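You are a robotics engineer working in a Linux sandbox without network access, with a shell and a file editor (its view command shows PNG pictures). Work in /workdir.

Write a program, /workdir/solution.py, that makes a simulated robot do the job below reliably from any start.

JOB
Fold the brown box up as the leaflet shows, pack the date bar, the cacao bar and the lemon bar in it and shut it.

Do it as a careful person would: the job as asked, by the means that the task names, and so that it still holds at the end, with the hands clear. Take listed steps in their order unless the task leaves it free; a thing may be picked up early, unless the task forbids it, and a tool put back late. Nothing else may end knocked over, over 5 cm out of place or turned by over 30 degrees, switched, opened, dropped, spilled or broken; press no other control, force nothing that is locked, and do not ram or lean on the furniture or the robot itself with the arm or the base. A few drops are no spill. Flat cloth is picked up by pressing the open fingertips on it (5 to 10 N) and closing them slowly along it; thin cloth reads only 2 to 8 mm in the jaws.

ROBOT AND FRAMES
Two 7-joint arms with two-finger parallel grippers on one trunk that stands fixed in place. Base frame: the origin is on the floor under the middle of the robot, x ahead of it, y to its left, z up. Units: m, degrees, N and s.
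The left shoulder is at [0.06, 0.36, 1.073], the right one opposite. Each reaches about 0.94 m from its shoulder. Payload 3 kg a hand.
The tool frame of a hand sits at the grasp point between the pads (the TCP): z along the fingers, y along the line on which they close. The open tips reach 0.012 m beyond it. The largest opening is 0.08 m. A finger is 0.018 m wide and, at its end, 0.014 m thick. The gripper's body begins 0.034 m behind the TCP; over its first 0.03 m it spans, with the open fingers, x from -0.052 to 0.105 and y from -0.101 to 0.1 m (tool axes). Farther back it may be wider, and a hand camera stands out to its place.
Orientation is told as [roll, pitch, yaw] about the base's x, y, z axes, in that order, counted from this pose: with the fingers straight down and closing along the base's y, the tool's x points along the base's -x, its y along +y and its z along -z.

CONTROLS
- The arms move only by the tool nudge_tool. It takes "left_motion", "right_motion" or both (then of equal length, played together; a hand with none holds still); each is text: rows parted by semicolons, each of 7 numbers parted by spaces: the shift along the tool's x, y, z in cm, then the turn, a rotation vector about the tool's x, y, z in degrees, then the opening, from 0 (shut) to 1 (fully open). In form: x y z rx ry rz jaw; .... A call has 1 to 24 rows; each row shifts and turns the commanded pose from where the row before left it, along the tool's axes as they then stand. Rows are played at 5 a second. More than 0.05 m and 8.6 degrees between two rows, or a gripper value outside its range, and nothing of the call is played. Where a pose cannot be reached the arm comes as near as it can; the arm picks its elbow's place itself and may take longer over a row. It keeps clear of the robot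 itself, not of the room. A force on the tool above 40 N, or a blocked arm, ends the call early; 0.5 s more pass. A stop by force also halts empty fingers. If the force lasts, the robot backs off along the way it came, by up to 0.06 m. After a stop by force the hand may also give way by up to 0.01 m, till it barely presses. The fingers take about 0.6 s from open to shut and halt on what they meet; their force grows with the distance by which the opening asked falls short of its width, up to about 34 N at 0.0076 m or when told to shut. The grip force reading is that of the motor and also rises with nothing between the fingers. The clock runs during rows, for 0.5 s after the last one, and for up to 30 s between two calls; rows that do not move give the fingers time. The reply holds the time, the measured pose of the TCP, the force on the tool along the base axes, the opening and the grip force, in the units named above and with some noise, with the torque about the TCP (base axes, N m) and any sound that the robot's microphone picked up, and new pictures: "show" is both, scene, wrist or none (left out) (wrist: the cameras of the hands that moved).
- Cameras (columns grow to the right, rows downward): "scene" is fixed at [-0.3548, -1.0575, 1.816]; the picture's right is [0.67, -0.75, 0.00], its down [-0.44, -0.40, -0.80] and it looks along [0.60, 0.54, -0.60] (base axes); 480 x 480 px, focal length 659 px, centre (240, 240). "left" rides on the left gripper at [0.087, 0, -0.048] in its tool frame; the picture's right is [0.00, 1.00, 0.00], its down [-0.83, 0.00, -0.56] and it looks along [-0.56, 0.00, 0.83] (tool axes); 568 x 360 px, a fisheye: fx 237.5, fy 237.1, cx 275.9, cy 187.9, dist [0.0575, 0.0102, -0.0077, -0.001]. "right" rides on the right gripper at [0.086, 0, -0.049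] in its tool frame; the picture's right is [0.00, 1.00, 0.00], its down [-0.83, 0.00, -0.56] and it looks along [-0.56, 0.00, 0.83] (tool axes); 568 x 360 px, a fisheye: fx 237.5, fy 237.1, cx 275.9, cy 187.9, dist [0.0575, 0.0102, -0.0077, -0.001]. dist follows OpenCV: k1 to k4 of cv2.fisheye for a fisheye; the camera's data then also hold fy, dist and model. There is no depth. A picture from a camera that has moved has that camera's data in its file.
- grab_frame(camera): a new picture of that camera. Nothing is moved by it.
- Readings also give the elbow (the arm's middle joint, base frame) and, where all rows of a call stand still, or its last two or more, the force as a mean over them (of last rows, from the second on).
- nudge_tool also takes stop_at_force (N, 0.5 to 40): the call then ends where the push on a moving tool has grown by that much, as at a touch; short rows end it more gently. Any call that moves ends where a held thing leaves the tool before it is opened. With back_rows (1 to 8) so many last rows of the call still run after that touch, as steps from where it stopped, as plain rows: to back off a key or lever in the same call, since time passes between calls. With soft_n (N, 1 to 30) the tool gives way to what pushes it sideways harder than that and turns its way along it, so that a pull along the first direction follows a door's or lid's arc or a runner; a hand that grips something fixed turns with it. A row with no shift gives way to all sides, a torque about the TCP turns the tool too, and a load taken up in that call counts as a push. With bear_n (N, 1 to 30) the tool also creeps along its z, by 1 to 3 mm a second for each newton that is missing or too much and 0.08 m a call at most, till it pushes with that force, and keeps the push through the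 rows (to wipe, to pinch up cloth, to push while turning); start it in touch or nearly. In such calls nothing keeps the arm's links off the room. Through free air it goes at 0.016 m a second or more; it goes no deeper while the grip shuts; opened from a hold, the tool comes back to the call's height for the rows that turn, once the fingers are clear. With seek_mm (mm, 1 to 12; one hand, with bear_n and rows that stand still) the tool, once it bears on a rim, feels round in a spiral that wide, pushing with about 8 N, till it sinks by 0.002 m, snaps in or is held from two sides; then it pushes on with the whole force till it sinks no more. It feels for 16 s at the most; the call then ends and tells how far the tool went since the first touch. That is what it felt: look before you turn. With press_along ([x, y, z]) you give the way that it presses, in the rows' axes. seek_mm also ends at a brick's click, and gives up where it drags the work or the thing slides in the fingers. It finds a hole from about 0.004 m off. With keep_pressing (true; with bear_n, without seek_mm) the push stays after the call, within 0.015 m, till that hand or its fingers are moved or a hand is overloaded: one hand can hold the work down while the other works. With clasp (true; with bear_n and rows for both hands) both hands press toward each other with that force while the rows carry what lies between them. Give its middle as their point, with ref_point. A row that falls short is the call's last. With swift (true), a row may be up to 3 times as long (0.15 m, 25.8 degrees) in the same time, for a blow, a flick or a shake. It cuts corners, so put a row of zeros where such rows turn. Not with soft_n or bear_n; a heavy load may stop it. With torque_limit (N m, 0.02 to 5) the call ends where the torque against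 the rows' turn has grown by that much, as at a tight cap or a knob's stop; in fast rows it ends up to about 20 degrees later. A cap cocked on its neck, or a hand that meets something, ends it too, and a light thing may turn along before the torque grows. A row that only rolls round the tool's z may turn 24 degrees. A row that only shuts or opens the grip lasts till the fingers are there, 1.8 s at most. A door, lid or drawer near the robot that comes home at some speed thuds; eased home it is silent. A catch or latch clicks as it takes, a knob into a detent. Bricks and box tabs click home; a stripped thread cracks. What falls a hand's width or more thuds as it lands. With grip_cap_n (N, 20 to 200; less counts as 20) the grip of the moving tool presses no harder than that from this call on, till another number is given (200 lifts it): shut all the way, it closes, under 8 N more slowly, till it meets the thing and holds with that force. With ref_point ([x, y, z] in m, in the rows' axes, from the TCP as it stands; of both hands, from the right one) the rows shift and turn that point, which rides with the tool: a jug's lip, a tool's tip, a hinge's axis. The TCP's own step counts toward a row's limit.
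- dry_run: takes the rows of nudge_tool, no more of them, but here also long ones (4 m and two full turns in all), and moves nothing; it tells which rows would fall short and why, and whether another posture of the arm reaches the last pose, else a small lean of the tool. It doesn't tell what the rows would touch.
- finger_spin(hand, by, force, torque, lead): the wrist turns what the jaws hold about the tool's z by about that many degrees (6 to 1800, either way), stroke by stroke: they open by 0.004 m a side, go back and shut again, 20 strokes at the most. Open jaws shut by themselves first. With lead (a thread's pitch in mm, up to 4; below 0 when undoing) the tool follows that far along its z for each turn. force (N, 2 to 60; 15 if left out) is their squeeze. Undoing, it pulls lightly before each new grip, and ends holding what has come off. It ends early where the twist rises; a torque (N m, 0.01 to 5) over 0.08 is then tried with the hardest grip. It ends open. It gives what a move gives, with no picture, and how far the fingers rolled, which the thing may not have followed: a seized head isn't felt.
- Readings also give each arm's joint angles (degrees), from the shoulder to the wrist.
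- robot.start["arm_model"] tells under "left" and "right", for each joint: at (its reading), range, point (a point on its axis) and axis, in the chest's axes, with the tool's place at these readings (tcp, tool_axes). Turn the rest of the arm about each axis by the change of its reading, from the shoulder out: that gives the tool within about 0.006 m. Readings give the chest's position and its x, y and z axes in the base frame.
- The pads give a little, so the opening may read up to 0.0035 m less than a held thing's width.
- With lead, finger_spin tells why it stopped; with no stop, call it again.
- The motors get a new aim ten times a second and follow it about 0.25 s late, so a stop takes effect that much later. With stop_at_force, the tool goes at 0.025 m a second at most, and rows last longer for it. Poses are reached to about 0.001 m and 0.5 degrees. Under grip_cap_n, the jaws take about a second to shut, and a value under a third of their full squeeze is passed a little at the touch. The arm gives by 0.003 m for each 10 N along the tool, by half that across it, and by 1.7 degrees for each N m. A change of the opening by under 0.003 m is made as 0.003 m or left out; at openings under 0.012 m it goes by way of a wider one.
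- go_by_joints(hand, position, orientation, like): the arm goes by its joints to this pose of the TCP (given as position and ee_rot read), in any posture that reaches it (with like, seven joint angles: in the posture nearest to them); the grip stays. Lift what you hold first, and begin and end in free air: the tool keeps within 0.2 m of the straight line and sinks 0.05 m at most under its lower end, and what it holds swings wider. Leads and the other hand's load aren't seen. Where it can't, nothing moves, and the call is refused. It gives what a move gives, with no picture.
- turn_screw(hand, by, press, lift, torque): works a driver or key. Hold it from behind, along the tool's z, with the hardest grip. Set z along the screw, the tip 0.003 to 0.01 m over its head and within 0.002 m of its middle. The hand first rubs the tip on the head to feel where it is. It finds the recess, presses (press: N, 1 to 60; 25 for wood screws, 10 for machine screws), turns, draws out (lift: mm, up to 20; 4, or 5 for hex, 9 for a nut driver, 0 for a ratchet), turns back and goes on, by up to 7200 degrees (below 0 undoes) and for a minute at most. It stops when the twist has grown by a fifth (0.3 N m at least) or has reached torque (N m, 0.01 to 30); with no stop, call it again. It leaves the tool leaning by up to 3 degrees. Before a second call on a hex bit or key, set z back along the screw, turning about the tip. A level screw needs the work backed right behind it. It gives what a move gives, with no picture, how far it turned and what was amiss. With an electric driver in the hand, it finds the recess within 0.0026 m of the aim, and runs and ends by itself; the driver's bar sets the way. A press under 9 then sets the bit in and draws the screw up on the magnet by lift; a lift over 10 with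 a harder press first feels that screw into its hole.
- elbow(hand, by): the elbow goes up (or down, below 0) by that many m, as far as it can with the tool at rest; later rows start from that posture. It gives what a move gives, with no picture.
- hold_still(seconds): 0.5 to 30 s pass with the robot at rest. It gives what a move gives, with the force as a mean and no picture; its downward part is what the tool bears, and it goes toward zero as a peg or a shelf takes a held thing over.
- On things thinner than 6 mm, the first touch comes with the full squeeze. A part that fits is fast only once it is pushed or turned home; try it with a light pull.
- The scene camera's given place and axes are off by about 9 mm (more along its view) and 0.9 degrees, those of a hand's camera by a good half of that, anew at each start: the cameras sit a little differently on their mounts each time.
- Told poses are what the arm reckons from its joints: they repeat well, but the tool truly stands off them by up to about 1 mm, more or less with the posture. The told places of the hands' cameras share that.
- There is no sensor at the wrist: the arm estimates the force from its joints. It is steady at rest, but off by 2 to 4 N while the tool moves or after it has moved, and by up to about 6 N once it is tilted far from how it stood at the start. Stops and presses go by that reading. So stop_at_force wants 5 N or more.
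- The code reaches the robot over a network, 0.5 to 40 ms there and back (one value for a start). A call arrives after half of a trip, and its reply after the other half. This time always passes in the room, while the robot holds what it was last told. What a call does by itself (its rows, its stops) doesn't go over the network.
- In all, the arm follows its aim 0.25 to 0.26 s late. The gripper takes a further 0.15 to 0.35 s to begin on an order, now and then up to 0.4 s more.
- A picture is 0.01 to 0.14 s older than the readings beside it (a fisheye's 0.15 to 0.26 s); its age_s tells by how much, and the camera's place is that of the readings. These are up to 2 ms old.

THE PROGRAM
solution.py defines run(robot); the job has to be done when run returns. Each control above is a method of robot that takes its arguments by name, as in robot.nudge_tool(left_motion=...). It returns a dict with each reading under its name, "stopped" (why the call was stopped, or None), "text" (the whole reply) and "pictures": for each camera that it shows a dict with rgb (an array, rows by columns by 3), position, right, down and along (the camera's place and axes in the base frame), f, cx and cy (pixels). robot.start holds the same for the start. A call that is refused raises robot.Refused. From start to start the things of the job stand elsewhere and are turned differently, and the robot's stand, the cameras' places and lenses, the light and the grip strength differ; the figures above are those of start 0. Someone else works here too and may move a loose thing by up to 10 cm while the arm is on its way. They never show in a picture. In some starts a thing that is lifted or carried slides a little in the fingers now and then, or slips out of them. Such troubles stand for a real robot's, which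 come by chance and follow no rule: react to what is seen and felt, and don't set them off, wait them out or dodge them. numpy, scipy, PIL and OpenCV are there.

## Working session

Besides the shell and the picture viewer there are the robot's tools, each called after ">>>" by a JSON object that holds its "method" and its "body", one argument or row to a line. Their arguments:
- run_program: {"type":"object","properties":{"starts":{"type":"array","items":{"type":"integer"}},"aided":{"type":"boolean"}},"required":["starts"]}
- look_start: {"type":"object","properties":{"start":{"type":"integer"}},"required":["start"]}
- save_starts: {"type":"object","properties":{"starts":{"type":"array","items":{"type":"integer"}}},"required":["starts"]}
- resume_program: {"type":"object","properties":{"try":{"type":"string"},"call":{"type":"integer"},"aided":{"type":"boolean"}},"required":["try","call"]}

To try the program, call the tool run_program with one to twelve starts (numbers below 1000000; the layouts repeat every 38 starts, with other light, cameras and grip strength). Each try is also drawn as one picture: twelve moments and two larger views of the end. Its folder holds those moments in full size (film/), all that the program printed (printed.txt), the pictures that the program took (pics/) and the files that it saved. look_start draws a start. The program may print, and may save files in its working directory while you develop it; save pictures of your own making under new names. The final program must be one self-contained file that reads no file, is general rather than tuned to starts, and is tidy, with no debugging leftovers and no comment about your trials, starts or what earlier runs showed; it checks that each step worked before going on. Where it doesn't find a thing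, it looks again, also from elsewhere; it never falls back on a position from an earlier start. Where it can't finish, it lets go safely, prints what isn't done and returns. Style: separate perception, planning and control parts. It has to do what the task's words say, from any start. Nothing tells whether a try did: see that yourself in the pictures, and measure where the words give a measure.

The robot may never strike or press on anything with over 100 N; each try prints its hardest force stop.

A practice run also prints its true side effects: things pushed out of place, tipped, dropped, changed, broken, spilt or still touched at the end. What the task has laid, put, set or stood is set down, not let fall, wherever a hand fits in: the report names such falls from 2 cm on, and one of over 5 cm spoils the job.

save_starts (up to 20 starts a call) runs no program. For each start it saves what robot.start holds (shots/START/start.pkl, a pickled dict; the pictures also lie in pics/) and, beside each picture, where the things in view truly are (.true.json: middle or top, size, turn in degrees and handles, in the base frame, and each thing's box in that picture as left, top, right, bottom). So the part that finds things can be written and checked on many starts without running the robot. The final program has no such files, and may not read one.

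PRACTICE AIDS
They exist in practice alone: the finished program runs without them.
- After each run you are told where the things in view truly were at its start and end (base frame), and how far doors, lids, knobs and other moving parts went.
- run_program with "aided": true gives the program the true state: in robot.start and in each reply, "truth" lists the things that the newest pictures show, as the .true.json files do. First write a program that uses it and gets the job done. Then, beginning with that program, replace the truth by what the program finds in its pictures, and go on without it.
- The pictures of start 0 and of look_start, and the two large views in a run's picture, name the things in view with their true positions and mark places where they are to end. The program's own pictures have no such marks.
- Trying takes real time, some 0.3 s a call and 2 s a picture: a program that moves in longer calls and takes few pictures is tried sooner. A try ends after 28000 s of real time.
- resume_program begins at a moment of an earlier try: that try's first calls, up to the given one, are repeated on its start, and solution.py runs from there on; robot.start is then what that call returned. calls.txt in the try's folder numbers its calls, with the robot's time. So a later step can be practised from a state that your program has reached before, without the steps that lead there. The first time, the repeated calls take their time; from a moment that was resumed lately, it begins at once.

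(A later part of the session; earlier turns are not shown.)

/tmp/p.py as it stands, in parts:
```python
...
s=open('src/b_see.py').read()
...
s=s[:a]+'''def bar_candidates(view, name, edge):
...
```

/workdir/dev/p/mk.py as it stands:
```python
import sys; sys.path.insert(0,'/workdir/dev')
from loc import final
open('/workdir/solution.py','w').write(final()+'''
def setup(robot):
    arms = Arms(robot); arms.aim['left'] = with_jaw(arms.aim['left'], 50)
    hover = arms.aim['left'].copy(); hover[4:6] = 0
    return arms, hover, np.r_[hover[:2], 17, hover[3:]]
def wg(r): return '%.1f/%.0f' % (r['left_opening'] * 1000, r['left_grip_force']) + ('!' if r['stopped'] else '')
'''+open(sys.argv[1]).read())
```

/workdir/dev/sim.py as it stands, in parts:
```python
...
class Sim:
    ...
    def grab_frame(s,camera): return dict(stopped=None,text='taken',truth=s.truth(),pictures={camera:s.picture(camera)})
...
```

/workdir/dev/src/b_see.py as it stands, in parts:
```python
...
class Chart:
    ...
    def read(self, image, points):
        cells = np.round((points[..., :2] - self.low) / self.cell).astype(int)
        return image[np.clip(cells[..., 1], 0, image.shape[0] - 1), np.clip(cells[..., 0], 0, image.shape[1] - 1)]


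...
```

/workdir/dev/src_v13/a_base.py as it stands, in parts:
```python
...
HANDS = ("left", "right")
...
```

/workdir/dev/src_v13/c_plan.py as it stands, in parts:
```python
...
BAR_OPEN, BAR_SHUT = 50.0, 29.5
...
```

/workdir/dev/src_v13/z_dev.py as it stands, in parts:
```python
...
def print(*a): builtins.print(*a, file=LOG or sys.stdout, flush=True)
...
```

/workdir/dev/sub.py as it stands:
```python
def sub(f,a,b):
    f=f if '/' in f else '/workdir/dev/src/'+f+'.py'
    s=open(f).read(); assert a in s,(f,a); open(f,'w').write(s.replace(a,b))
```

>>> {"method": "resume_program", "body": {
  "try": "069_start179",
  "call": 295,
  "aided": true
}}

```text
start 179: the program ran to its end; ended at 607 s after 25 calls; force stops 0; side effects: bar date broken; picture: runs/075_start179/film.png
truly, at the start (base frame, m): brown box middle [0.698, -0.285, 0.741], turned 18.0 degrees; date bar middle [0.611, 0.204, 0.749], turned -64.0 degrees; brown box inside top [0.697, -0.283, 0.743], turned 18.0 degrees; cacao bar middle [0.803, 0.082, 0.749], turned 20.0 degrees; lemon bar middle [0.675, 0.11, 0.749], turned 110.0 degrees; pothos cutting middle [0.669, 0.285, 0.824], turned -20.0 degrees; pothos cutting middle [0.723, 0.285, 0.824], turned 20.0 degrees; pothos cutting middle [0.777, 0.285, 0.824], turned -5.0 degrees; brown box left back ear middle [0.571, -0.229, 0.741], turned to 0.0 degrees (shut 90.0, open 0.0); brown box left lid wing middle [0.551, -0.14, 0.741], turned to 0.0 degrees (shut 90.0, open 0.0); pothos cutting middle [0.831, 0.285, 0.824], turned 10.0 degrees; cutting holder middle [0.75, 0.285, 0.777], turned -90.0 degrees; brown box left side middle [0.6, -0.317, 0.741], turned to 0.0 degrees (shut 90.0, open 0.0); brown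 box back wall middle [0.668, -0.196, 0.741], turned to -0.0 degrees (shut 90.0, open 0.0); glass tube middle [0.669, 0.375, 0.813], turned -90.0 degrees; brown box lid flap middle [0.614, -0.034, 0.741], turned to 0.0 degrees (shut 90.0, open 0.0)
truly, at the end (base frame, m): brown box middle [0.605, -0.147, 0.741], turned 164.0 degrees; date bar middle [0.612, 0.19, 0.749], turned -63.0 degrees; brown box inside top [0.604, -0.149, 0.743], turned 164.0 degrees; cacao bar middle [0.803, 0.082, 0.749], turned 20.0 degrees; lemon bar middle [0.675, 0.11, 0.749], turned 110.0 degrees; pothos cutting middle [0.669, 0.285, 0.824], turned -20.0 degrees; pothos cutting middle [0.723, 0.285, 0.824], turned 20.0 degrees; cutting holder middle [0.75, 0.285, 0.777], turned -90.0 degrees; glass tube middle [0.669, 0.375, 0.813], turned -90.0 degrees; pothos cutting middle [0.777, 0.285, 0.824], turned -5.0 degrees; brown box lid flap middle [0.54, -0.366, 0.84], turned to 61.1 degrees (shut 90.0, open 0.0); glass tube middle [0.723, 0.375, 0.813], turned -90.0 degrees; tube holder middle [0.75, 0.375, 0.755], turned -90.0 degrees; pothos cutting middle [0.831, 0.285, 0.824], turned 10.0 degrees; glass tube middle [0.777, 0.375, 0.813], turned -90.0 degrees; brown box wall top middle [0.624, -0.081, 0.785], turned to 87.1 degrees (shut 90.0, open 0.0)
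truly, parts that move: brown box left back ear turns from 90 (shut) to 0 (open) degrees: 0 at the start, 0 to 0 on the way, 0 at the end; brown box left lid wing turns from 90 (shut) to 0 (open) degrees: 0 at the start, 0 to 0 on the way, 0 at the end; brown box left side turns from 90 (shut) to 0 (open) degrees: 0 at the start, 0 to 0 on the way, 0 at the end; brown box back wall turns from 90 (shut) to 0 (open) degrees: -0 at the start, -0 to -0 on the way, -0 at the end; brown box lid flap turns from 90 (shut) to 0 (open) degrees: 0 at the start, 0 to 61.1 on the way, 61.1 at the end; brown box wall top turns from 90 (shut) to 0 (open) degrees: 87.1 at the start, 87.1 to 87.1 on the way, 87.1 at the end; brown box inner wall turns from 90 (shut) to 0 (open) degrees: 91.9 at the start, 91.9 to 91.9 on the way, 91.9 at the end; brown box left front ear turns from 90 (shut) to 0 (open) degrees: 89.5 at the start, 89.5 to 89.5 on the way, 89.5 at the end
27.45 29.9/14.3(1.3s) 29.6/12.5(2.1s) 29.6/12.5(1.7s) 29.6/12.6(1.1s) 49.6/0.1(1.1s)
27.45 29.6/11.6(1.7s) 29.6/12.1(2.1s) 29.6/12.0(1.7s) 29.6/12.2(1.1s) 49.6/0.1(1.1s)
27.45 29.6/11.7(1.8s) 29.6/12.0(2.1s) 29.6/11.9(1.8s) 29.6/12.1(1.1s) 49.6/0.1(0.9s)
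26.45 28.9/13.7(1.1s) 28.6/13.8(2.1s) 28.6/13.4(1.7s) 28.6/13.8(1.1s) 49.6/0.1(2.0s)
25.45 27.5/16.2(1.3s) 27.5/15.9(2.1s) 27.5/15.5(1.7s) 27.5/15.8(1.1s) 50.3/0.1(1.1s)
```

```bash
cd /workdir; python3 - <<'E'
import glob,re,collections
P=collections.defaultdict(list)
for f in sorted(glob.glob('runs/0[3-6]*_start*/log.txt')):
    L=open(f).read().split('\n'); s=f.split('/')[1]
    last=None; picks=[]
    for i,l in enumerate(L):
        if l.startswith('picked'):
            m=re.search(r'w([0-9.]+) g(\d+)',l); picks.append((float(m[1]),int(m[2])))
    picks=[p for p in picks if 27<p[0]<35 and p[1]>1]
    if len(picks)>=3: P[s.split('start')[1]]=sorted(picks,key=lambda p:p[1])
rows=sorted((v[0][1],v[0][0],k,v[-1]) for k,v in P.items())
print(len(rows)); print(' '.join('%s:%.1f/%d(%.1f/%d)'%(k,w,f,*t) for f,w,k,t in rows))
E
```

```text
56
43:31.7/5(32.0/10) 123:31.5/6(31.7/13) 125:31.5/6(32.1/10) 126:31.6/6(31.5/12) 134:31.6/6(32.1/8) 135:31.6/6(31.8/9) 141:31.6/6(31.8/9) 47:31.6/6(32.0/9) 108:31.4/7(31.7/14) 55:31.4/7(32.0/11) 144:31.5/7(31.8/12) 75:31.5/7(32.0/10) 40:31.6/7(32.1/9) 50:31.6/7(32.2/10) 62:31.6/7(31.8/9) 65:31.6/7(31.9/12) 79:31.6/7(32.1/9) 109:31.7/7(31.3/13) 160:30.1/8(31.6/17) 48:30.1/8(31.6/14) 84:31.2/8(32.0/12) 87:31.2/8(32.0/10) 111:31.3/8(31.8/12) 133:31.3/8(31.8/13) 136:31.3/8(31.6/11) 39:31.4/8(31.7/11) 53:31.4/8(32.0/10) 137:31.8/8(31.9/11) 122:32.2/8(32.0/10) 124:30.7/9(31.5/16) 139:31.0/9(31.0/17) 132:31.1/9(31.9/10) 127:31.2/9(31.6/11) 131:31.2/9(31.9/13) 101:31.3/9(32.0/12) 138:31.3/9(31.5/16) 80:30.2/10(31.1/19) 69:31.0/10(31.8/12) 106:31.1/10(31.1/15) 38:31.1/10(31.5/14) 44:31.1/10(31.5/12) 52:31.1/10(31.8/14) 56:31.1/10(31.6/14) 128:31.2/10(32.0/11) 130:31.2/10(31.5/15) 45:31.2/10(31.7/14) 61:31.3/10(32.0/10) 59:31.4/10(31.8/12) 92:30.7/11(31.4/16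) 89:30.8/11(31.5/16) 58:30.9/11(31.8/12) 110:31.0/11(31.4/16) 57:31.3/12(31.6/15) 129:30.8/13(31.3/21) 145:31.8/13(31.2/15) 60:30.7/14(31.4/16)
```

```bash
cd /workdir/dev; python3 -c "
from sub import sub
sub('c_plan', 'BAR_OPEN, BAR_SHUT = 50.0, 29.5', 'BAR_OPEN, BAR_SHUT = 50.0, 28.2')
"; cd ..; cat > dev/p/a.py <<'E'
def run(robot):
    r = robot.start
    for h in HANDS: print(h, r[h + '_position'], r[h + '_contact_force'], r[h + '_opening'], r[h + '_grip_force'])
    T = {}
    for c in ('left', 'right', 'scene'):
        for t in robot.grab_frame(camera=c)['truth']: T[t['name']] = t
    print([(n[10:], round(t['now'])) for n, t in T.items() if abs(t.get('now', 0)) > 1], T['brown box']['centre'], T['brown box']['yaw'])
E
python3 dev/p/mk.py dev/p/a.py
```

```text
(no output)
```

>>> {"method": "resume_program", "body": {
  "try": "069_start184",
  "call": 181,
  "aided": true
}}

```text
start 184: the program ran to its end; ended at 352 s after 3 calls; force stops 0; side effects: bar box front is still touched; bar box inner is still touched; picture: runs/076_start184/film.png
truly, at the start (base frame, m): brown box middle [0.697, -0.259, 0.741], turned -19.0 degrees; date bar middle [0.61, 0.131, 0.749], turned 32.0 degrees; brown box inside top [0.698, -0.258, 0.743], turned -19.0 degrees; cacao bar middle [0.865, 0.111, 0.749], turned 104.0 degrees; lemon bar middle [0.722, 0.112, 0.749], turned -8.0 degrees; pothos cutting middle [0.669, 0.235, 0.824], turned -20.0 degrees; glass tube middle [0.669, 0.325, 0.813], turned -90.0 degrees; pothos cutting middle [0.723, 0.235, 0.824], turned 20.0 degrees; glass tube middle [0.723, 0.325, 0.813], turned -90.0 degrees; brown box left front ear middle [0.569, -0.316, 0.741], turned to -0.0 degrees (shut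 90.0, open 0.0); pothos cutting middle [0.777, 0.235, 0.824], turned -5.0 degrees; brown box wall top middle [0.659, -0.371, 0.741], turned to -0.0 degrees (shut 90.0, open 0.0); brown box front wall middle [0.667, -0.347, 0.741], turned to -0.0 degrees (shut 90.0, open 0.0); brown box inner wall middle [0.651, -0.394, 0.741], turned to 0.0 degrees (shut 90.0, open 0.0); brown box left side middle [0.6, -0.226, 0.741], turned to 0.0 degrees (shut 90.0, open 0.0); cutting holder middle [0.75, 0.235, 0.777], turned -90.0 degrees
truly, at the end (base frame, m): brown box middle [0.633, -0.191, 0.741], turned 164.0 degrees; date bar middle [0.61, 0.131, 0.749], turned 32.0 degrees; brown box inside top [0.633, -0.192, 0.743], turned 164.0 degrees; cacao bar middle [0.865, 0.111, 0.749], turned 104.0 degrees; lemon bar middle [0.722, 0.112, 0.749], turned -8.0 degrees; brown box inner wall middle [0.648, -0.139, 0.766], turned to 50.6 degrees (shut 90.0, open 0.0); brown box front wall middle [0.654, -0.121, 0.763], turned to 88.2 degrees (shut 90.0, open 0.0); brown box wall top middle [0.653, -0.124, 0.784], turned to 96.7 degrees (shut 90.0, open 0.0); brown box right front ear middle [0.6, -0.11, 0.763], turned to 89.5 degrees (shut 90.0, open 0.0); brown box left side middle [0.711, -0.214, 0.763], turned to 89.9 degrees (shut 90.0, open 0.0); brown box right side middle [0.555, -0.168, 0.763], turned to 89.9 degrees (shut 90.0, open 0.0); brown box left back ear middle [0.669, -0.271, 0.763], turned to 92.2 degrees (shut 90.0, open 0.0); brown box right back ear middle [0.56, -0.239, 0.763], turned to 92.9 degrees (shut 90.0, open 0.0); brown box back wall middle [0.607, -0.28, 0.741], turned to 0.0 degrees (shut 90.0, open 0.0); brown box lid flap middle [0.559, -0.445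, 0.742], turned to 0.0 degrees (shut 90.0, open 0.0); brown box lid middle [0.582, -0.365, 0.741], turned to -0.0 degrees (shut 90.0, open 0.0)
truly, parts that move: brown box left front ear turns from 90 (shut) to 0 (open) degrees: -0 at the start, -3.3 to 172 on the way, 89.8 at the end; brown box wall top turns from 90 (shut) to 0 (open) degrees: -0 at the start, -0 to 96.7 on the way, 96.7 at the end; brown box front wall turns from 90 (shut) to 0 (open) degrees: -0 at the start, -0 to 92.3 on the way, 88.2 at the end; brown box inner wall turns from 90 (shut) to 0 (open) degrees: 0 at the start, 0 to 50.6 on the way, 50.6 at the end; brown box left side turns from 90 (shut) to 0 (open) degrees: 0 at the start, 0 to 136.3 on the way, 89.9 at the end; brown box left back ear turns from 90 (shut) to 0 (open) degrees: 0 at the start, -3.3 to 172 on the way, 92.2 at the end; brown box back wall turns from 90 (shut) to 0 (open) degrees: -0 at the start, -1.2 to 0.6 on the way, 0 at the end; brown box left lid wing turns from 90 (shut) to 0 (open) degrees: 0 at the start, 0 to 0.1 on the way, 0.1 at the end
left [0.6632, -0.1379, 0.7586] [-0.1, -1.8, 3.6] 0.0319 1.9
right [0.4996, -0.5395, 0.9355] [0.1, 2.0, -1.6] 0.0297 0.1
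[('inner wall', 51), ('front wall', 88), ('wall top', 97), ('left front ear', 90), ('right front ear', 90), ('left side', 90), ('right side', 90), ('left back ear', 92), ('right back ear', 93)] [0.633, -0.191, 0.741] 164.0
```

```bash
cd /workdir; ls; wc -l dev/src/*; cat dev/src/e_job*
```

```text
dev
pics
runs
shots
solution.py
start0
   71 dev/src/a_base.py
   20 dev/src/b_aid.py
  438 dev/src/b_see.py
  391 dev/src/c_plan.py
  132 dev/src/d_ctrl.py
  476 dev/src/e_job.py
   82 dev/src/z_dev.py
 1610 total
# ------------------------------------------------------------------- the job
ATTEMPTS = 5


class Job:
    """The steps of the leaflet, each of them checked by a look and repeated where it hasn't worked."""

    def __init__(self, robot):
        self.robot = robot
        self.arms = Arms(robot)
        self.scene = Scene()

    def steps(self):
        return [
            ("finding the box and the bars", self.survey),
            ("folding up the first side", self.first_side),
            ("folding up the second side", self.second_side),
            ("turning in the ears", self.ears),
            ("raising the front wall", self.front_wall),
            ("rolling the front wall over the ears", self.roll),
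            ("folding the lid's flap and wings", self.flap_and_wings),
            ("raising the back wall", self.back_wall),
            ("packing the bars", self.pack),
            ("shutting the lid", self.shut),
        ]

    # Getting about

    def travel(self, hand, goal, height=90.0):
        """Go up, across and down to the goal, clear of the box."""
        arms, scene = self.arms, self.scene
        if scene.box is not None:
            height = max(height, np.vstack(plates(scene.box, scene.bends))[:, 2].max() + 35)
        start = arms.aim[hand]
        up = [raised(start, height - start[2])] if start[2] < height - 5 else []
        arms.play({hand: up + [raised(goal, max(0, height - goal[2]))]})
        arms.settle(hand)
        arms.play({hand: [goal] * 2}, 25)

    def aside(self, hand):
        way = self.arms.aim[hand]
        return np.r_[500, lane(self.scene) + (380 if hand == "left" else -340), ALOFT, way[3], 0, 0, way[6]]

    def step_aside(self, hand):
        if np.linalg.norm((self.aside(hand) - self.arms.aim[hand])[:3]) > 10:
            self.safely(self.travel, hand, self.aside(hand), ALOFT)

    def safely(self, action, *arguments):
        """Carry out an action; if it is broken off, get both hands free."""
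        try:
            action(*arguments)
        except Halt:
            debug_halt() #dbg
            self.let_go()

    def let_go(self, hands=HANDS):
        """Raise the hands clear of everything, and bring the arms aside in a plain posture."""
        for hand in hands:
            self.arms.retreat(hand)
        for hand in hands:
            self.arms.unwind(hand, np.r_[self.aside(hand)[:2], 260, 0, 0, 0, 0])
            self.arms.settle(hand)

    # Looking

    def view(self, hand, pose):
        self.safely(self.travel, hand, pose, ALOFT)
        return self.scene.view(hand, self.robot.grab_frame(camera=hand)["pictures"][hand])

    def look(self, outcomes=({},), along=70.0):
        """Look down on the box with the right hand; gives the view."""
        scene = self.scene
        self.let_go([hand for hand in HANDS if self.arms.twisted(hand)])
        self.step_aside("left")
        guess, elsewhere = scene.box, [Place(600, y, 180) for y in (-30, -230, 120)]
        for _ in range(6):
            view = self.view("right", overlook("right", guess.world((0, along)), wrap(guess.yaw, 225, 180)))
            if scene.find_box(view, outcomes):
                debug_look(self) #dbg
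                if np.linalg.norm(scene.box.xy - guess.xy) < 40 and abs(wrap(scene.box.yaw - guess.yaw)) < 15:
                    return view
                guess = scene.box
            elif elsewhere:
                guess = elsewhere.pop(0)
        raise Trouble("the box cannot be found")

    def survey(self):
        scene = self.scene
        view = scene.view("right", self.robot.start["pictures"]["right"])
        elsewhere = [(450, -150), (450, -330), (450, 30), (490, -240)]
        while not (scene.find_blank(view) and self.calibrate()):
            if not elsewhere:
                raise Trouble("the flat box cannot be made out")
            self.step_aside("left")
            view = self.view("right", overlook("right", elsewhere.pop(0), 180, 0, 340))
        self.find_bars()

    def calibrate(self):
        """Look at the flat box from several sides with both hands; tells whether the views agree."""
        centre = self.scene.box.world((0, 60))
        self.step_aside("left")
        right = [self.view("right", overlook("right", centre + (0, y), facing))
                 for y, facing in ((90, 125), (0, 180), (-90, 260))]
        self.step_aside("right")
        near = (590, max(centre[1] + 170, -40))
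        left = [self.view("left", overlook("left", near, facing, 8, 320)) for facing in (205, 150)]
        return self.scene.calibrate({"left": left, "right": right})

    def find_bars(self):
        """Find the loose bars, and chart what else stands on the table."""
        self.step_aside("right")
        names, views = self.scene.loose, []
        for shift in ((0, 0), (0, 130), (-30, -80)):
            views += [self.view("left", pose) for pose in vantages(shift)]
            names = [name for name in names if not self.scene.find_bar(views[-3:], name)]
            if not names:
                self.scene.chart_clutter(views)
                debug_bars(self) #dbg
                return
        raise Trouble("the %s bar cannot be found" % names[0])

    # Moving the box

    def bring(self, name, slack=8.0):
        """Move the box to a station, unless it lies within `slack` of it."""
        scene = self.scene
        goal = station(scene, name)
        debug("GOAL", name, goal) #dbg
        standing = [side for side, wall in SIDES.items() if scene.bends.get(wall + " side", 0) > 50]
        for limit in slack + np.arange(0, 10, 2) + 4 * (not standing):
            box = scene.box
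            goal = Place(*goal.xy, wrap(goal.yaw, box.yaw))
            if np.linalg.norm(goal.xy - box.xy) < limit and abs(goal.yaw - box.yaw) < min(limit - 3, 12):
                return
            self.step_aside("left")
            self.safely(*((self.carry, goal, standing[0]) if standing else (self.drag, goal)))
            self.look()
        raise Trouble("the box cannot be moved")

    def drag(self, goal):
        """Draw the flat box along under two fingertips, first away from the bars."""
        arms, box = self.arms, self.scene.box
        # The fingers slip on the card, so they go a little farther than it has to.
        slip = (goal.xy - box.xy) / 5
        press = waypoint("right", ROOM, (*box.xy - slip / 2, CARD - 6), 180, jaw=80)
        self.travel("right", raised(press, 18))
        arms.play({"right": [press]}, 4); report(self, "pressed")
        end = Place(*goal.xy + slip, goal.yaw)
        path = slide_path(press, box, [Place(box.xy[0], min(box.xy[1], end.xy[1]), box.yaw), end])
        self.scene.box = goal
        arms.play({"right": path}, 8); report(self, "dragged")
        arms.play({"right": [raised(path[-1], 15)]})

    def carry(self, goal, side):
        """Take the box by a side wall and slide it, turning it where it has most room."""
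        arms, box = self.arms, self.scene.box
        spin = goal.yaw - box.yaw
        grip = astride("right", box, side, (0, 10, 20 if self.scene.loose else 36), 0, 56, spin=spin)
        self.travel("right", raised(grip, 45))
        self.grip_wall("right", [grip] * 2 + [with_jaw(grip, 0)] * 4)
        path = slide_path(with_jaw(grip, 0), box, [Place(*np.minimum(box.xy, goal.xy), box.yaw + spin / 2), goal])
        self.scene.box = goal
        arms.play({"right": path}, carrying=True); report(self, "carried")
        free = with_jaw(path[-1], 50)
        arms.play({"right": [free] * 4 + [raised(free, 45)]}, 25)

    def grip_wall(self, hand, path):
        self.arms.play({hand: path}, 20); report(self, "gripped")
        if not self.arms.holds(hand, 1.2, 8):
            raise Halt("the wall is not in the jaws")

    def hold_wall(self, hand, side, end):
        """Hold the box by a side wall near one end."""
        box = self.scene.box
        grip = side_grip(hand, box, side, end)
        self.travel(hand, side_grip(hand, box, side, end, up=65))
        self.grip_wall(hand, [grip] * 2 + [with_jaw(grip, 0)] * 4)

    def release_wall(self, hand, side, end, lean=18.0, jaw=50.0):
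        above = side_grip(hand, self.scene.box, side, end, lean, jaw, 70)
        self.arms.play({hand: [with_jaw(self.arms.aim[hand], jaw)] * 3 + [above]}, 25)

    # Folding

    def achieve(self, name, outcomes, action, *arguments, along=70.0):
        """Repeat an action at a station till the first of the outcomes is seen from that far along the box."""
        for _ in range(ATTEMPTS):
            self.bring(name)
            self.safely(action, *arguments)
            self.look(outcomes, along)
            if self.scene.shows(outcomes[0]):
                return
            self.let_go()
        raise Trouble("the card does not stay folded")

    def fold(self, worker, path, hold):
        """One hand holds the box down while the other takes a panel round."""
        arms, holder = self.arms, other(worker)
        enter, lift, over, leave = path
        goals = {worker: raised(enter[0], 10), holder: raised(hold, PRESS + 12)}
        for hand in ("right", "left"):
            self.travel(hand, goals[hand])
        arms.play({worker: enter, holder: ease_down(hold)}, 7); report(self, "entered")
        arms.play({worker: lift}, 10); report(self, "lifted")
        arms.play({worker: over}, 12); report(self, "over", worker)
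        arms.play({worker: leave}, 25)
        arms.play({holder: [raised(hold, PRESS + 12)]})

    def first_side(self):
        side = near_side(self.scene.box)[0]

        def action():
            box, outward = self.scene.box, 90 - 90 * side
            path = fold_path("left", box, (side * SIDE_X, near_side(box)[1]), outward, SIDE_L, 139, 28)
            self.fold("left", path, hold_down("right", box, (-40 * side, 55 * side), outward + 115, 15))

        self.achieve("side", outcomes_of(SIDES[side] + " side", 68, 30, 0), action)

    def second_side(self):
        side = -1 if "right side" in self.scene.bends else 1

        def action():
            box, worker = self.scene.box, SIDES[side]
            path = fold_path(worker, box, (side * SIDE_X, -46), 90 - 90 * side, SIDE_L, 139, 26)
            self.fold(worker, path, hold_down(other(worker), box, (-40 * side, 35), 90 + 90 * side, 6))

        self.achieve("front", outcomes_of(SIDES[side] + " side", 68, 30, 0), action)

    def ears(self):
        def action(side, end):
            arms, worker, holder = self.arms, SIDES[side], SIDES[-side]
            enter, sweep, pinch, leave = ear_path(worker, self.scene.box, side, end)
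            if worker == "right":
                self.travel(worker, enter[0])
            self.hold_wall(holder, -side, -end)
            if worker == "left":
                self.travel(worker, enter[0])
            arms.play({worker: enter[1:]}, 20)
            arms.play({worker: sweep}, 10); report(self, "swept", "left")
            arms.play({worker: pinch}); report(self, "pinched", "left")
            arms.play({worker: leave}, 15)
            self.release_wall(holder, -side, -end)

        for side, end in ((1, -1), (-1, 1), (1, 1), (-1, -1)):
            self.achieve("front", outcomes_of(ear_name(side, end), 92, 40, 0), action, side, end)

    def front_wall(self):
        def action():
            arms, length = self.arms, WALL_L + TOP_L + INNER_L
            enter, lift, over, leave = fold_path("left", self.scene.box, (-10, -WALL_Y), -90, length, 86, 30, -20)
            self.hold_wall("right", 1, 1)
            self.travel("left", raised(enter[0], 10))
            arms.play({"left": enter, "right": [raised(arms.aim["right"], -2)]}, 7); report(self, "entered", "left")
            arms.play({"left": lift}, 10); report(self, "lifted", "left")
            arms.play({"left": over}, 12); report(self, "over", "left")
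            arms.play({"left": leave}, 25)
            self.release_wall("right", 1, 1)

        self.achieve("front", outcomes_of("front wall", 38, 0), action)

    def roll(self):
        def shape(front, top, inner, sides):
            return {"front wall": front, "wall top": top, "inner wall": inner, "right side": sides, "left side": sides}

        outcomes = [shape(89, 87, 92, 89.5), shape(52, 49, 2, 68), shape(40, 25, 0, 68), shape(38, 0, 0, 68)]
        self.achieve("roll", outcomes, self.roll_over)

    def roll_over(self):
        """The left hand brings the wall over the ears while the right one sets the sides upright in turn."""
        arms, box = self.arms, self.scene.box
        enter, lift, over, down, pinch = roll_path(box, self.scene.fitted["wall top"] > 35)
        self.hold_wall("right", 1, 1)
        arms.play({"right": [side_grip("right", box, 1, 1, 0, 0, 17)]}, 3, 4); report(self, "upright", "left")
        self.travel("left", enter)
        arms.play({"left": lift}, 12); report(self, "lifted", "left")
        arms.play({"left": over[:-1]}, 10); report(self, "over", "left")
        behind = (0, 45, 10)
        for side, lean in ((-1, 22), (1, 6)):
            self.release_wall("right", -side, 1, 0, 30); report(self, "freed", "left")
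            above, grip = (side_grip("right", box, side, 1, lean, 56, up) for up in (65, 20))
            arms.play({"right": [shifted(arms.aim["right"], box, behind), shifted(above, box, behind), above]})
            self.grip_wall("right", [grip] + [with_jaw(grip, 0)] * 4)
            arms.play({"right": [side_grip("right", box, side, 1, 0, 0, 18)]}, 3, 4); report(self, "upright", "left")
            if side < 0:
                arms.play({"left": over[-1:]}, 5); report(self, "over", "left")
        self.release_wall("right", 1, 1, 0, 30); report(self, "freed", "left")
        arms.play({"right": [shifted(arms.aim["right"], box, behind), self.aside("right")]}, 30)
        arms.play({"left": down}, 5); report(self, "down", "left")
        self.lock_tabs(pinch)

    def lock_tabs(self, pinch):
        """Pinch the double wall and press it down till both tabs have clicked."""
        arms = self.arms
        free, seat = with_jaw(pinch, 30), waypoint("left", self.scene.box, (0, -WALL_Y + 4, 48), 0)
        arms.clicks = 0
        for attempt in range(3):
            if attempt:
                arms.play({"left": [raised(free, 55)] * 4 + [free]}, 10)
            arms.play({"left": [with_jaw(pinch, 22)] * 3 + [pinch] * 6}, grip_cap_n=20); report(self, "pinched", "left")
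            arms.play({"left": [raised(pinch, -16 - attempt)] * 3}, 3); report(self, "sunk", "left")
            arms.play({"left": [pinch] + [free] * 3 + [raised(free, 55)]}, 20, grip_cap_n=200); report(self, "open", "left")
            arms.play({"left": [raised(seat, 14)] * 4 + [raised(seat, 3)]}, 20)
            arms.play({"left": [raised(seat, -15)] * 3}, 3); report(self, "seat", "left")
            arms.play({"left": [raised(seat, 14)]}, 10)
            if arms.clicks >= 2:
                return

    def flap_and_wings(self):
        def flap():
            box = self.scene.box
            path = fold_path("left", box, (30, FLAP_Y), 90, FLAP_L, 125, 26, -14)
            self.fold("left", path, hold_down("right", box, (-30, 153), 270, 12, -18))

        def wing(side):
            box, worker = self.scene.box, SIDES[-side]
            path = fold_path(worker, box, (side * WING_X, 214), 90 - 90 * side, WING_L, 180, 25)
            self.fold(worker, path, hold_down(other(worker), box, (-28 * side, 160), 90 + 90 * side, 20))

        self.achieve("lid", outcomes_of("flap", 64, 0), flap, along=210)
        for side, name in SIDES.items():
            self.achieve("lid", outcomes_of(name + " wing", 89, 45, 0), wing, side)

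    def back_wall(self):
        def action():
            box = self.scene.box
            enter, lift, leave = back_path(box, 45, -1.5)
            self.fold("right", (enter, lift[:6], lift[6:], leave), hold_down("left", box, (20, -35), 270, 0))

        self.achieve("pack", outcomes_of("back wall", 30, 0), action)

    # Packing

    def pack(self):
        """The first two bars go to the sides, which leaves room for the fingers around the third."""
        scene = self.scene
        self.find_bars()
        for side in (1, -1, 0):
            for _ in range(6):
                x = berth(scene, scene.loose[0])
                if x is not None and (x * side > 46 if side else abs(x) < 16):
                    del scene.loose[0]
                    break
                self.step_aside("right")
                self.safely(self.shove if x is not None and x * side > 22 else self.fetch, side)
                if not scene.find_bar([self.look()], scene.loose[0]):
                    self.find_bars()
                debug_bars(self) #dbg
            else:
                raise Trouble("the %s bar does not go in" % scene.loose[0])

    def fetch(self, side):
        """Take a bar and set it down in the box, toward one side or in the middle."""
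        arms = self.arms
        grasp, *carry = self.approach()
        jaw = arms.least_order("left", BAR_SHUT)
        arms.play({"left": [raised(grasp, 24)]}, 25)
        arms.lower("left", grasp, 3)
        arms.play({"left": [grasp, with_jaw(grasp, jaw)]}); report(self, "picked")
        if not arms.holds("left", BAR_SHUT - 1, BAR_W + 4):
            raise Halt("the bar is not in the jaws")
        box = self.scene.box
        carry = [with_jaw(way, jaw) for way in carry]
        over = in_box(box, 28 * side, jaw, BAR_LIFTS[1] - CARD - 0.5)
        porch = np.r_[carry[-1][:3], over[3:]]
        try:
            arms.play({"left": carry + [porch, np.r_[porch[:2], over[2:]], over]}, 20, carrying=True); report(self, "over")
            arms.lower("left", in_box(box, 28 * side, jaw), 8)
        except Halt:
            self.put_back(porch, grasp[2])
            raise
        free = with_jaw(arms.aim["left"], 40)
        arms.play({"left": [free] * 5 + [raised(free, 25), raised(free, 55)]}, 15); report(self, "placed")
        if side:
            self.shove(side)

    def put_back(self, porch, height):
        """Set a bar that is still held down in front of the box."""
        arms = self.arms
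        if arms.holds("left", BAR_SHUT - 1, BAR_W + 4):
            up = np.r_[arms.aim["left"][:2], height + BAR_LIFTS[1], arms.aim["left"][3:]]
            arms.play({"left": [up, np.r_[porch[:2], up[2:]]]}, 20)
            arms.lower("left", np.r_[porch[:2], height, up[3:]], 0)

    def approach(self):
        """Come to hover over a bar that a close look has confirmed; gives the path that takes it to the box."""
        scene, arms = self.scene, self.arms
        confirmed = None
        for _ in range(10):
            name, pick, pull = next_move(scene)
            scene.loose.sort(key=lambda key: key != name)
            if pull:
                self.pull_clear(name, *pull)
                confirmed = None
                continue
            hover = raised(pick[0], 105)
            if confirmed == name and np.abs(hover - arms.aim["left"]).max() < 10:
                arms.play({"left": [hover]})
                return pick
            confirmed = name if scene.find_bar([self.view("left", hover)], name) else None
            debug_bars(self) #dbg
            if not confirmed:
                self.find_bars()
        raise Trouble("the %s bar cannot be grasped" % scene.loose[0])

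    def pull_clear(self, name, start, shift):
        """Draw a bar by its top out of a place where the hand doesn't fit around it."""
        arms, bars = self.arms, self.scene.bars
        end, bars[name] = shifted(start, ROOM, shift), Place(*bars[name].xy + shift[:2], bars[name].yaw)
        debug("PULL", name, start.round(), bars[name]) #dbg
        self.travel("left", raised(start, 40), ALOFT)
        arms.lower("left", raised(start, 5), 0)
        arms.play({"left": [start] * 2}, 3); report(self, "pressed")
        arms.play({"left": [end]}, 8); report(self, "pulled")
        arms.play({"left": [raised(end, 15)]})

    def shove(self, side):
        """Push the bar on that side of the box toward the wall with shut fingers."""
        arms, box = self.arms, self.scene.box
        above = in_box(box, -10 * side, 0, 55)
        self.travel("left", above, 0)
        arms.play({"left": [above] * 2 + [in_box(box, -10 * side, 0, 22)]}, 20)
        arms.lower("left", in_box(box, -10 * side, 0), 3)
        arms.play({"left": [in_box(box, 22 * side, 0)] * 2}, 6); report(self, "shoved")
        arms.play({"left": [in_box(box, 14 * side, 0), in_box(box, 14 * side, 0, 55)]}, 15)

    # Shutting

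    def shut(self):
        def shape(back, lid, flap):
            return {"back wall": back, "lid": lid, "flap": flap}

        outcomes = [shape(87, 94, 84), shape(85, 84, 75), shape(80, 70, 64)]
        outcomes += [shape(back, lid, 64) for lid in (50, 25, 0) for back in (32, 47)]
        for _ in range(ATTEMPTS):
            self.bring("pack", 50)
            self.safely(self.close_lid)
            self.look(outcomes, 150)
            if self.scene.shows(outcomes[0]):
                return
        raise Trouble("the lid does not stay shut")

    def close_lid(self):
        """The right hand brings the lid down while the left one tucks its flap in."""
        arms, box = self.arms, self.scene.box
        enter, lift, lower = lid_path(box, self.scene.fitted["back wall"])
        hold = on_front(box)
        self.travel("right", enter[0])
        self.travel("left", raised(hold, PRESS + 12))
        arms.play({"left": ease_down(hold), "right": enter[1:]}, 10); report(self, "entered", "right")
        arms.play({"right": lift}, 12); report(self, "lifted", "right")
        ready = at_flap(box, 22, 20, 24)
        arms.play({"left": [raised(hold, 10), shifted(hold, box, (0, -40, 45)), shifted(ready, box, (0, -20, 5))]}, 15)
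        arms.play({"right": lower}, 6); report(self, "lowered", "right")
        arms.play({"left": [ready] + [at_flap(box, 23, bend) for bend in (40, 55, 70)]}, 8); report(self, "met", "right")
        arms.play({"left": [at_flap(box, 22, bend) for bend in (80, 92, 106, 120)]}, 8); report(self, "tucked", "right")
        stages = ((19, 120, 20), (16, 120, 20), (13, 115, 19), (10, 100, 13))
        arms.play({"right": [over_lid(box, gape, 3.5) for gape, _, _ in stages],
                   "left": [at_flap(box, *stage) for stage in stages]}); report(self, "in", "right")
        arms.play({"left": [shifted(arms.aim["left"], box, by) for by in ((0, -14, 3), (0, -60, 25))]}, 15); report(self, "away", "right")
        for gape, push in ((5, 3), (2, 4), (0, 5)):
            arms.play({"right": [over_lid(box, gape, push)]}, 3); report(self, "pressed", "right")
        free = shifted(over_lid(box, 0), box, (0, 4, 8))
        arms.play({"right": [over_lid(box, 0), free, raised(free, 60)]}, 8); report(self, "done", "right")


def run(robot):
    job = Job(robot)
    steps = job.steps()
    for done, (_, step) in enumerate(steps):
        try:
            step()
        except Exception as trouble:
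            print("Stopped: %s. Not done: %s." % (trouble, "; ".join(what for what, _ in steps[done:])))
            job.let_go()
            return
    job.step_aside("right")
```

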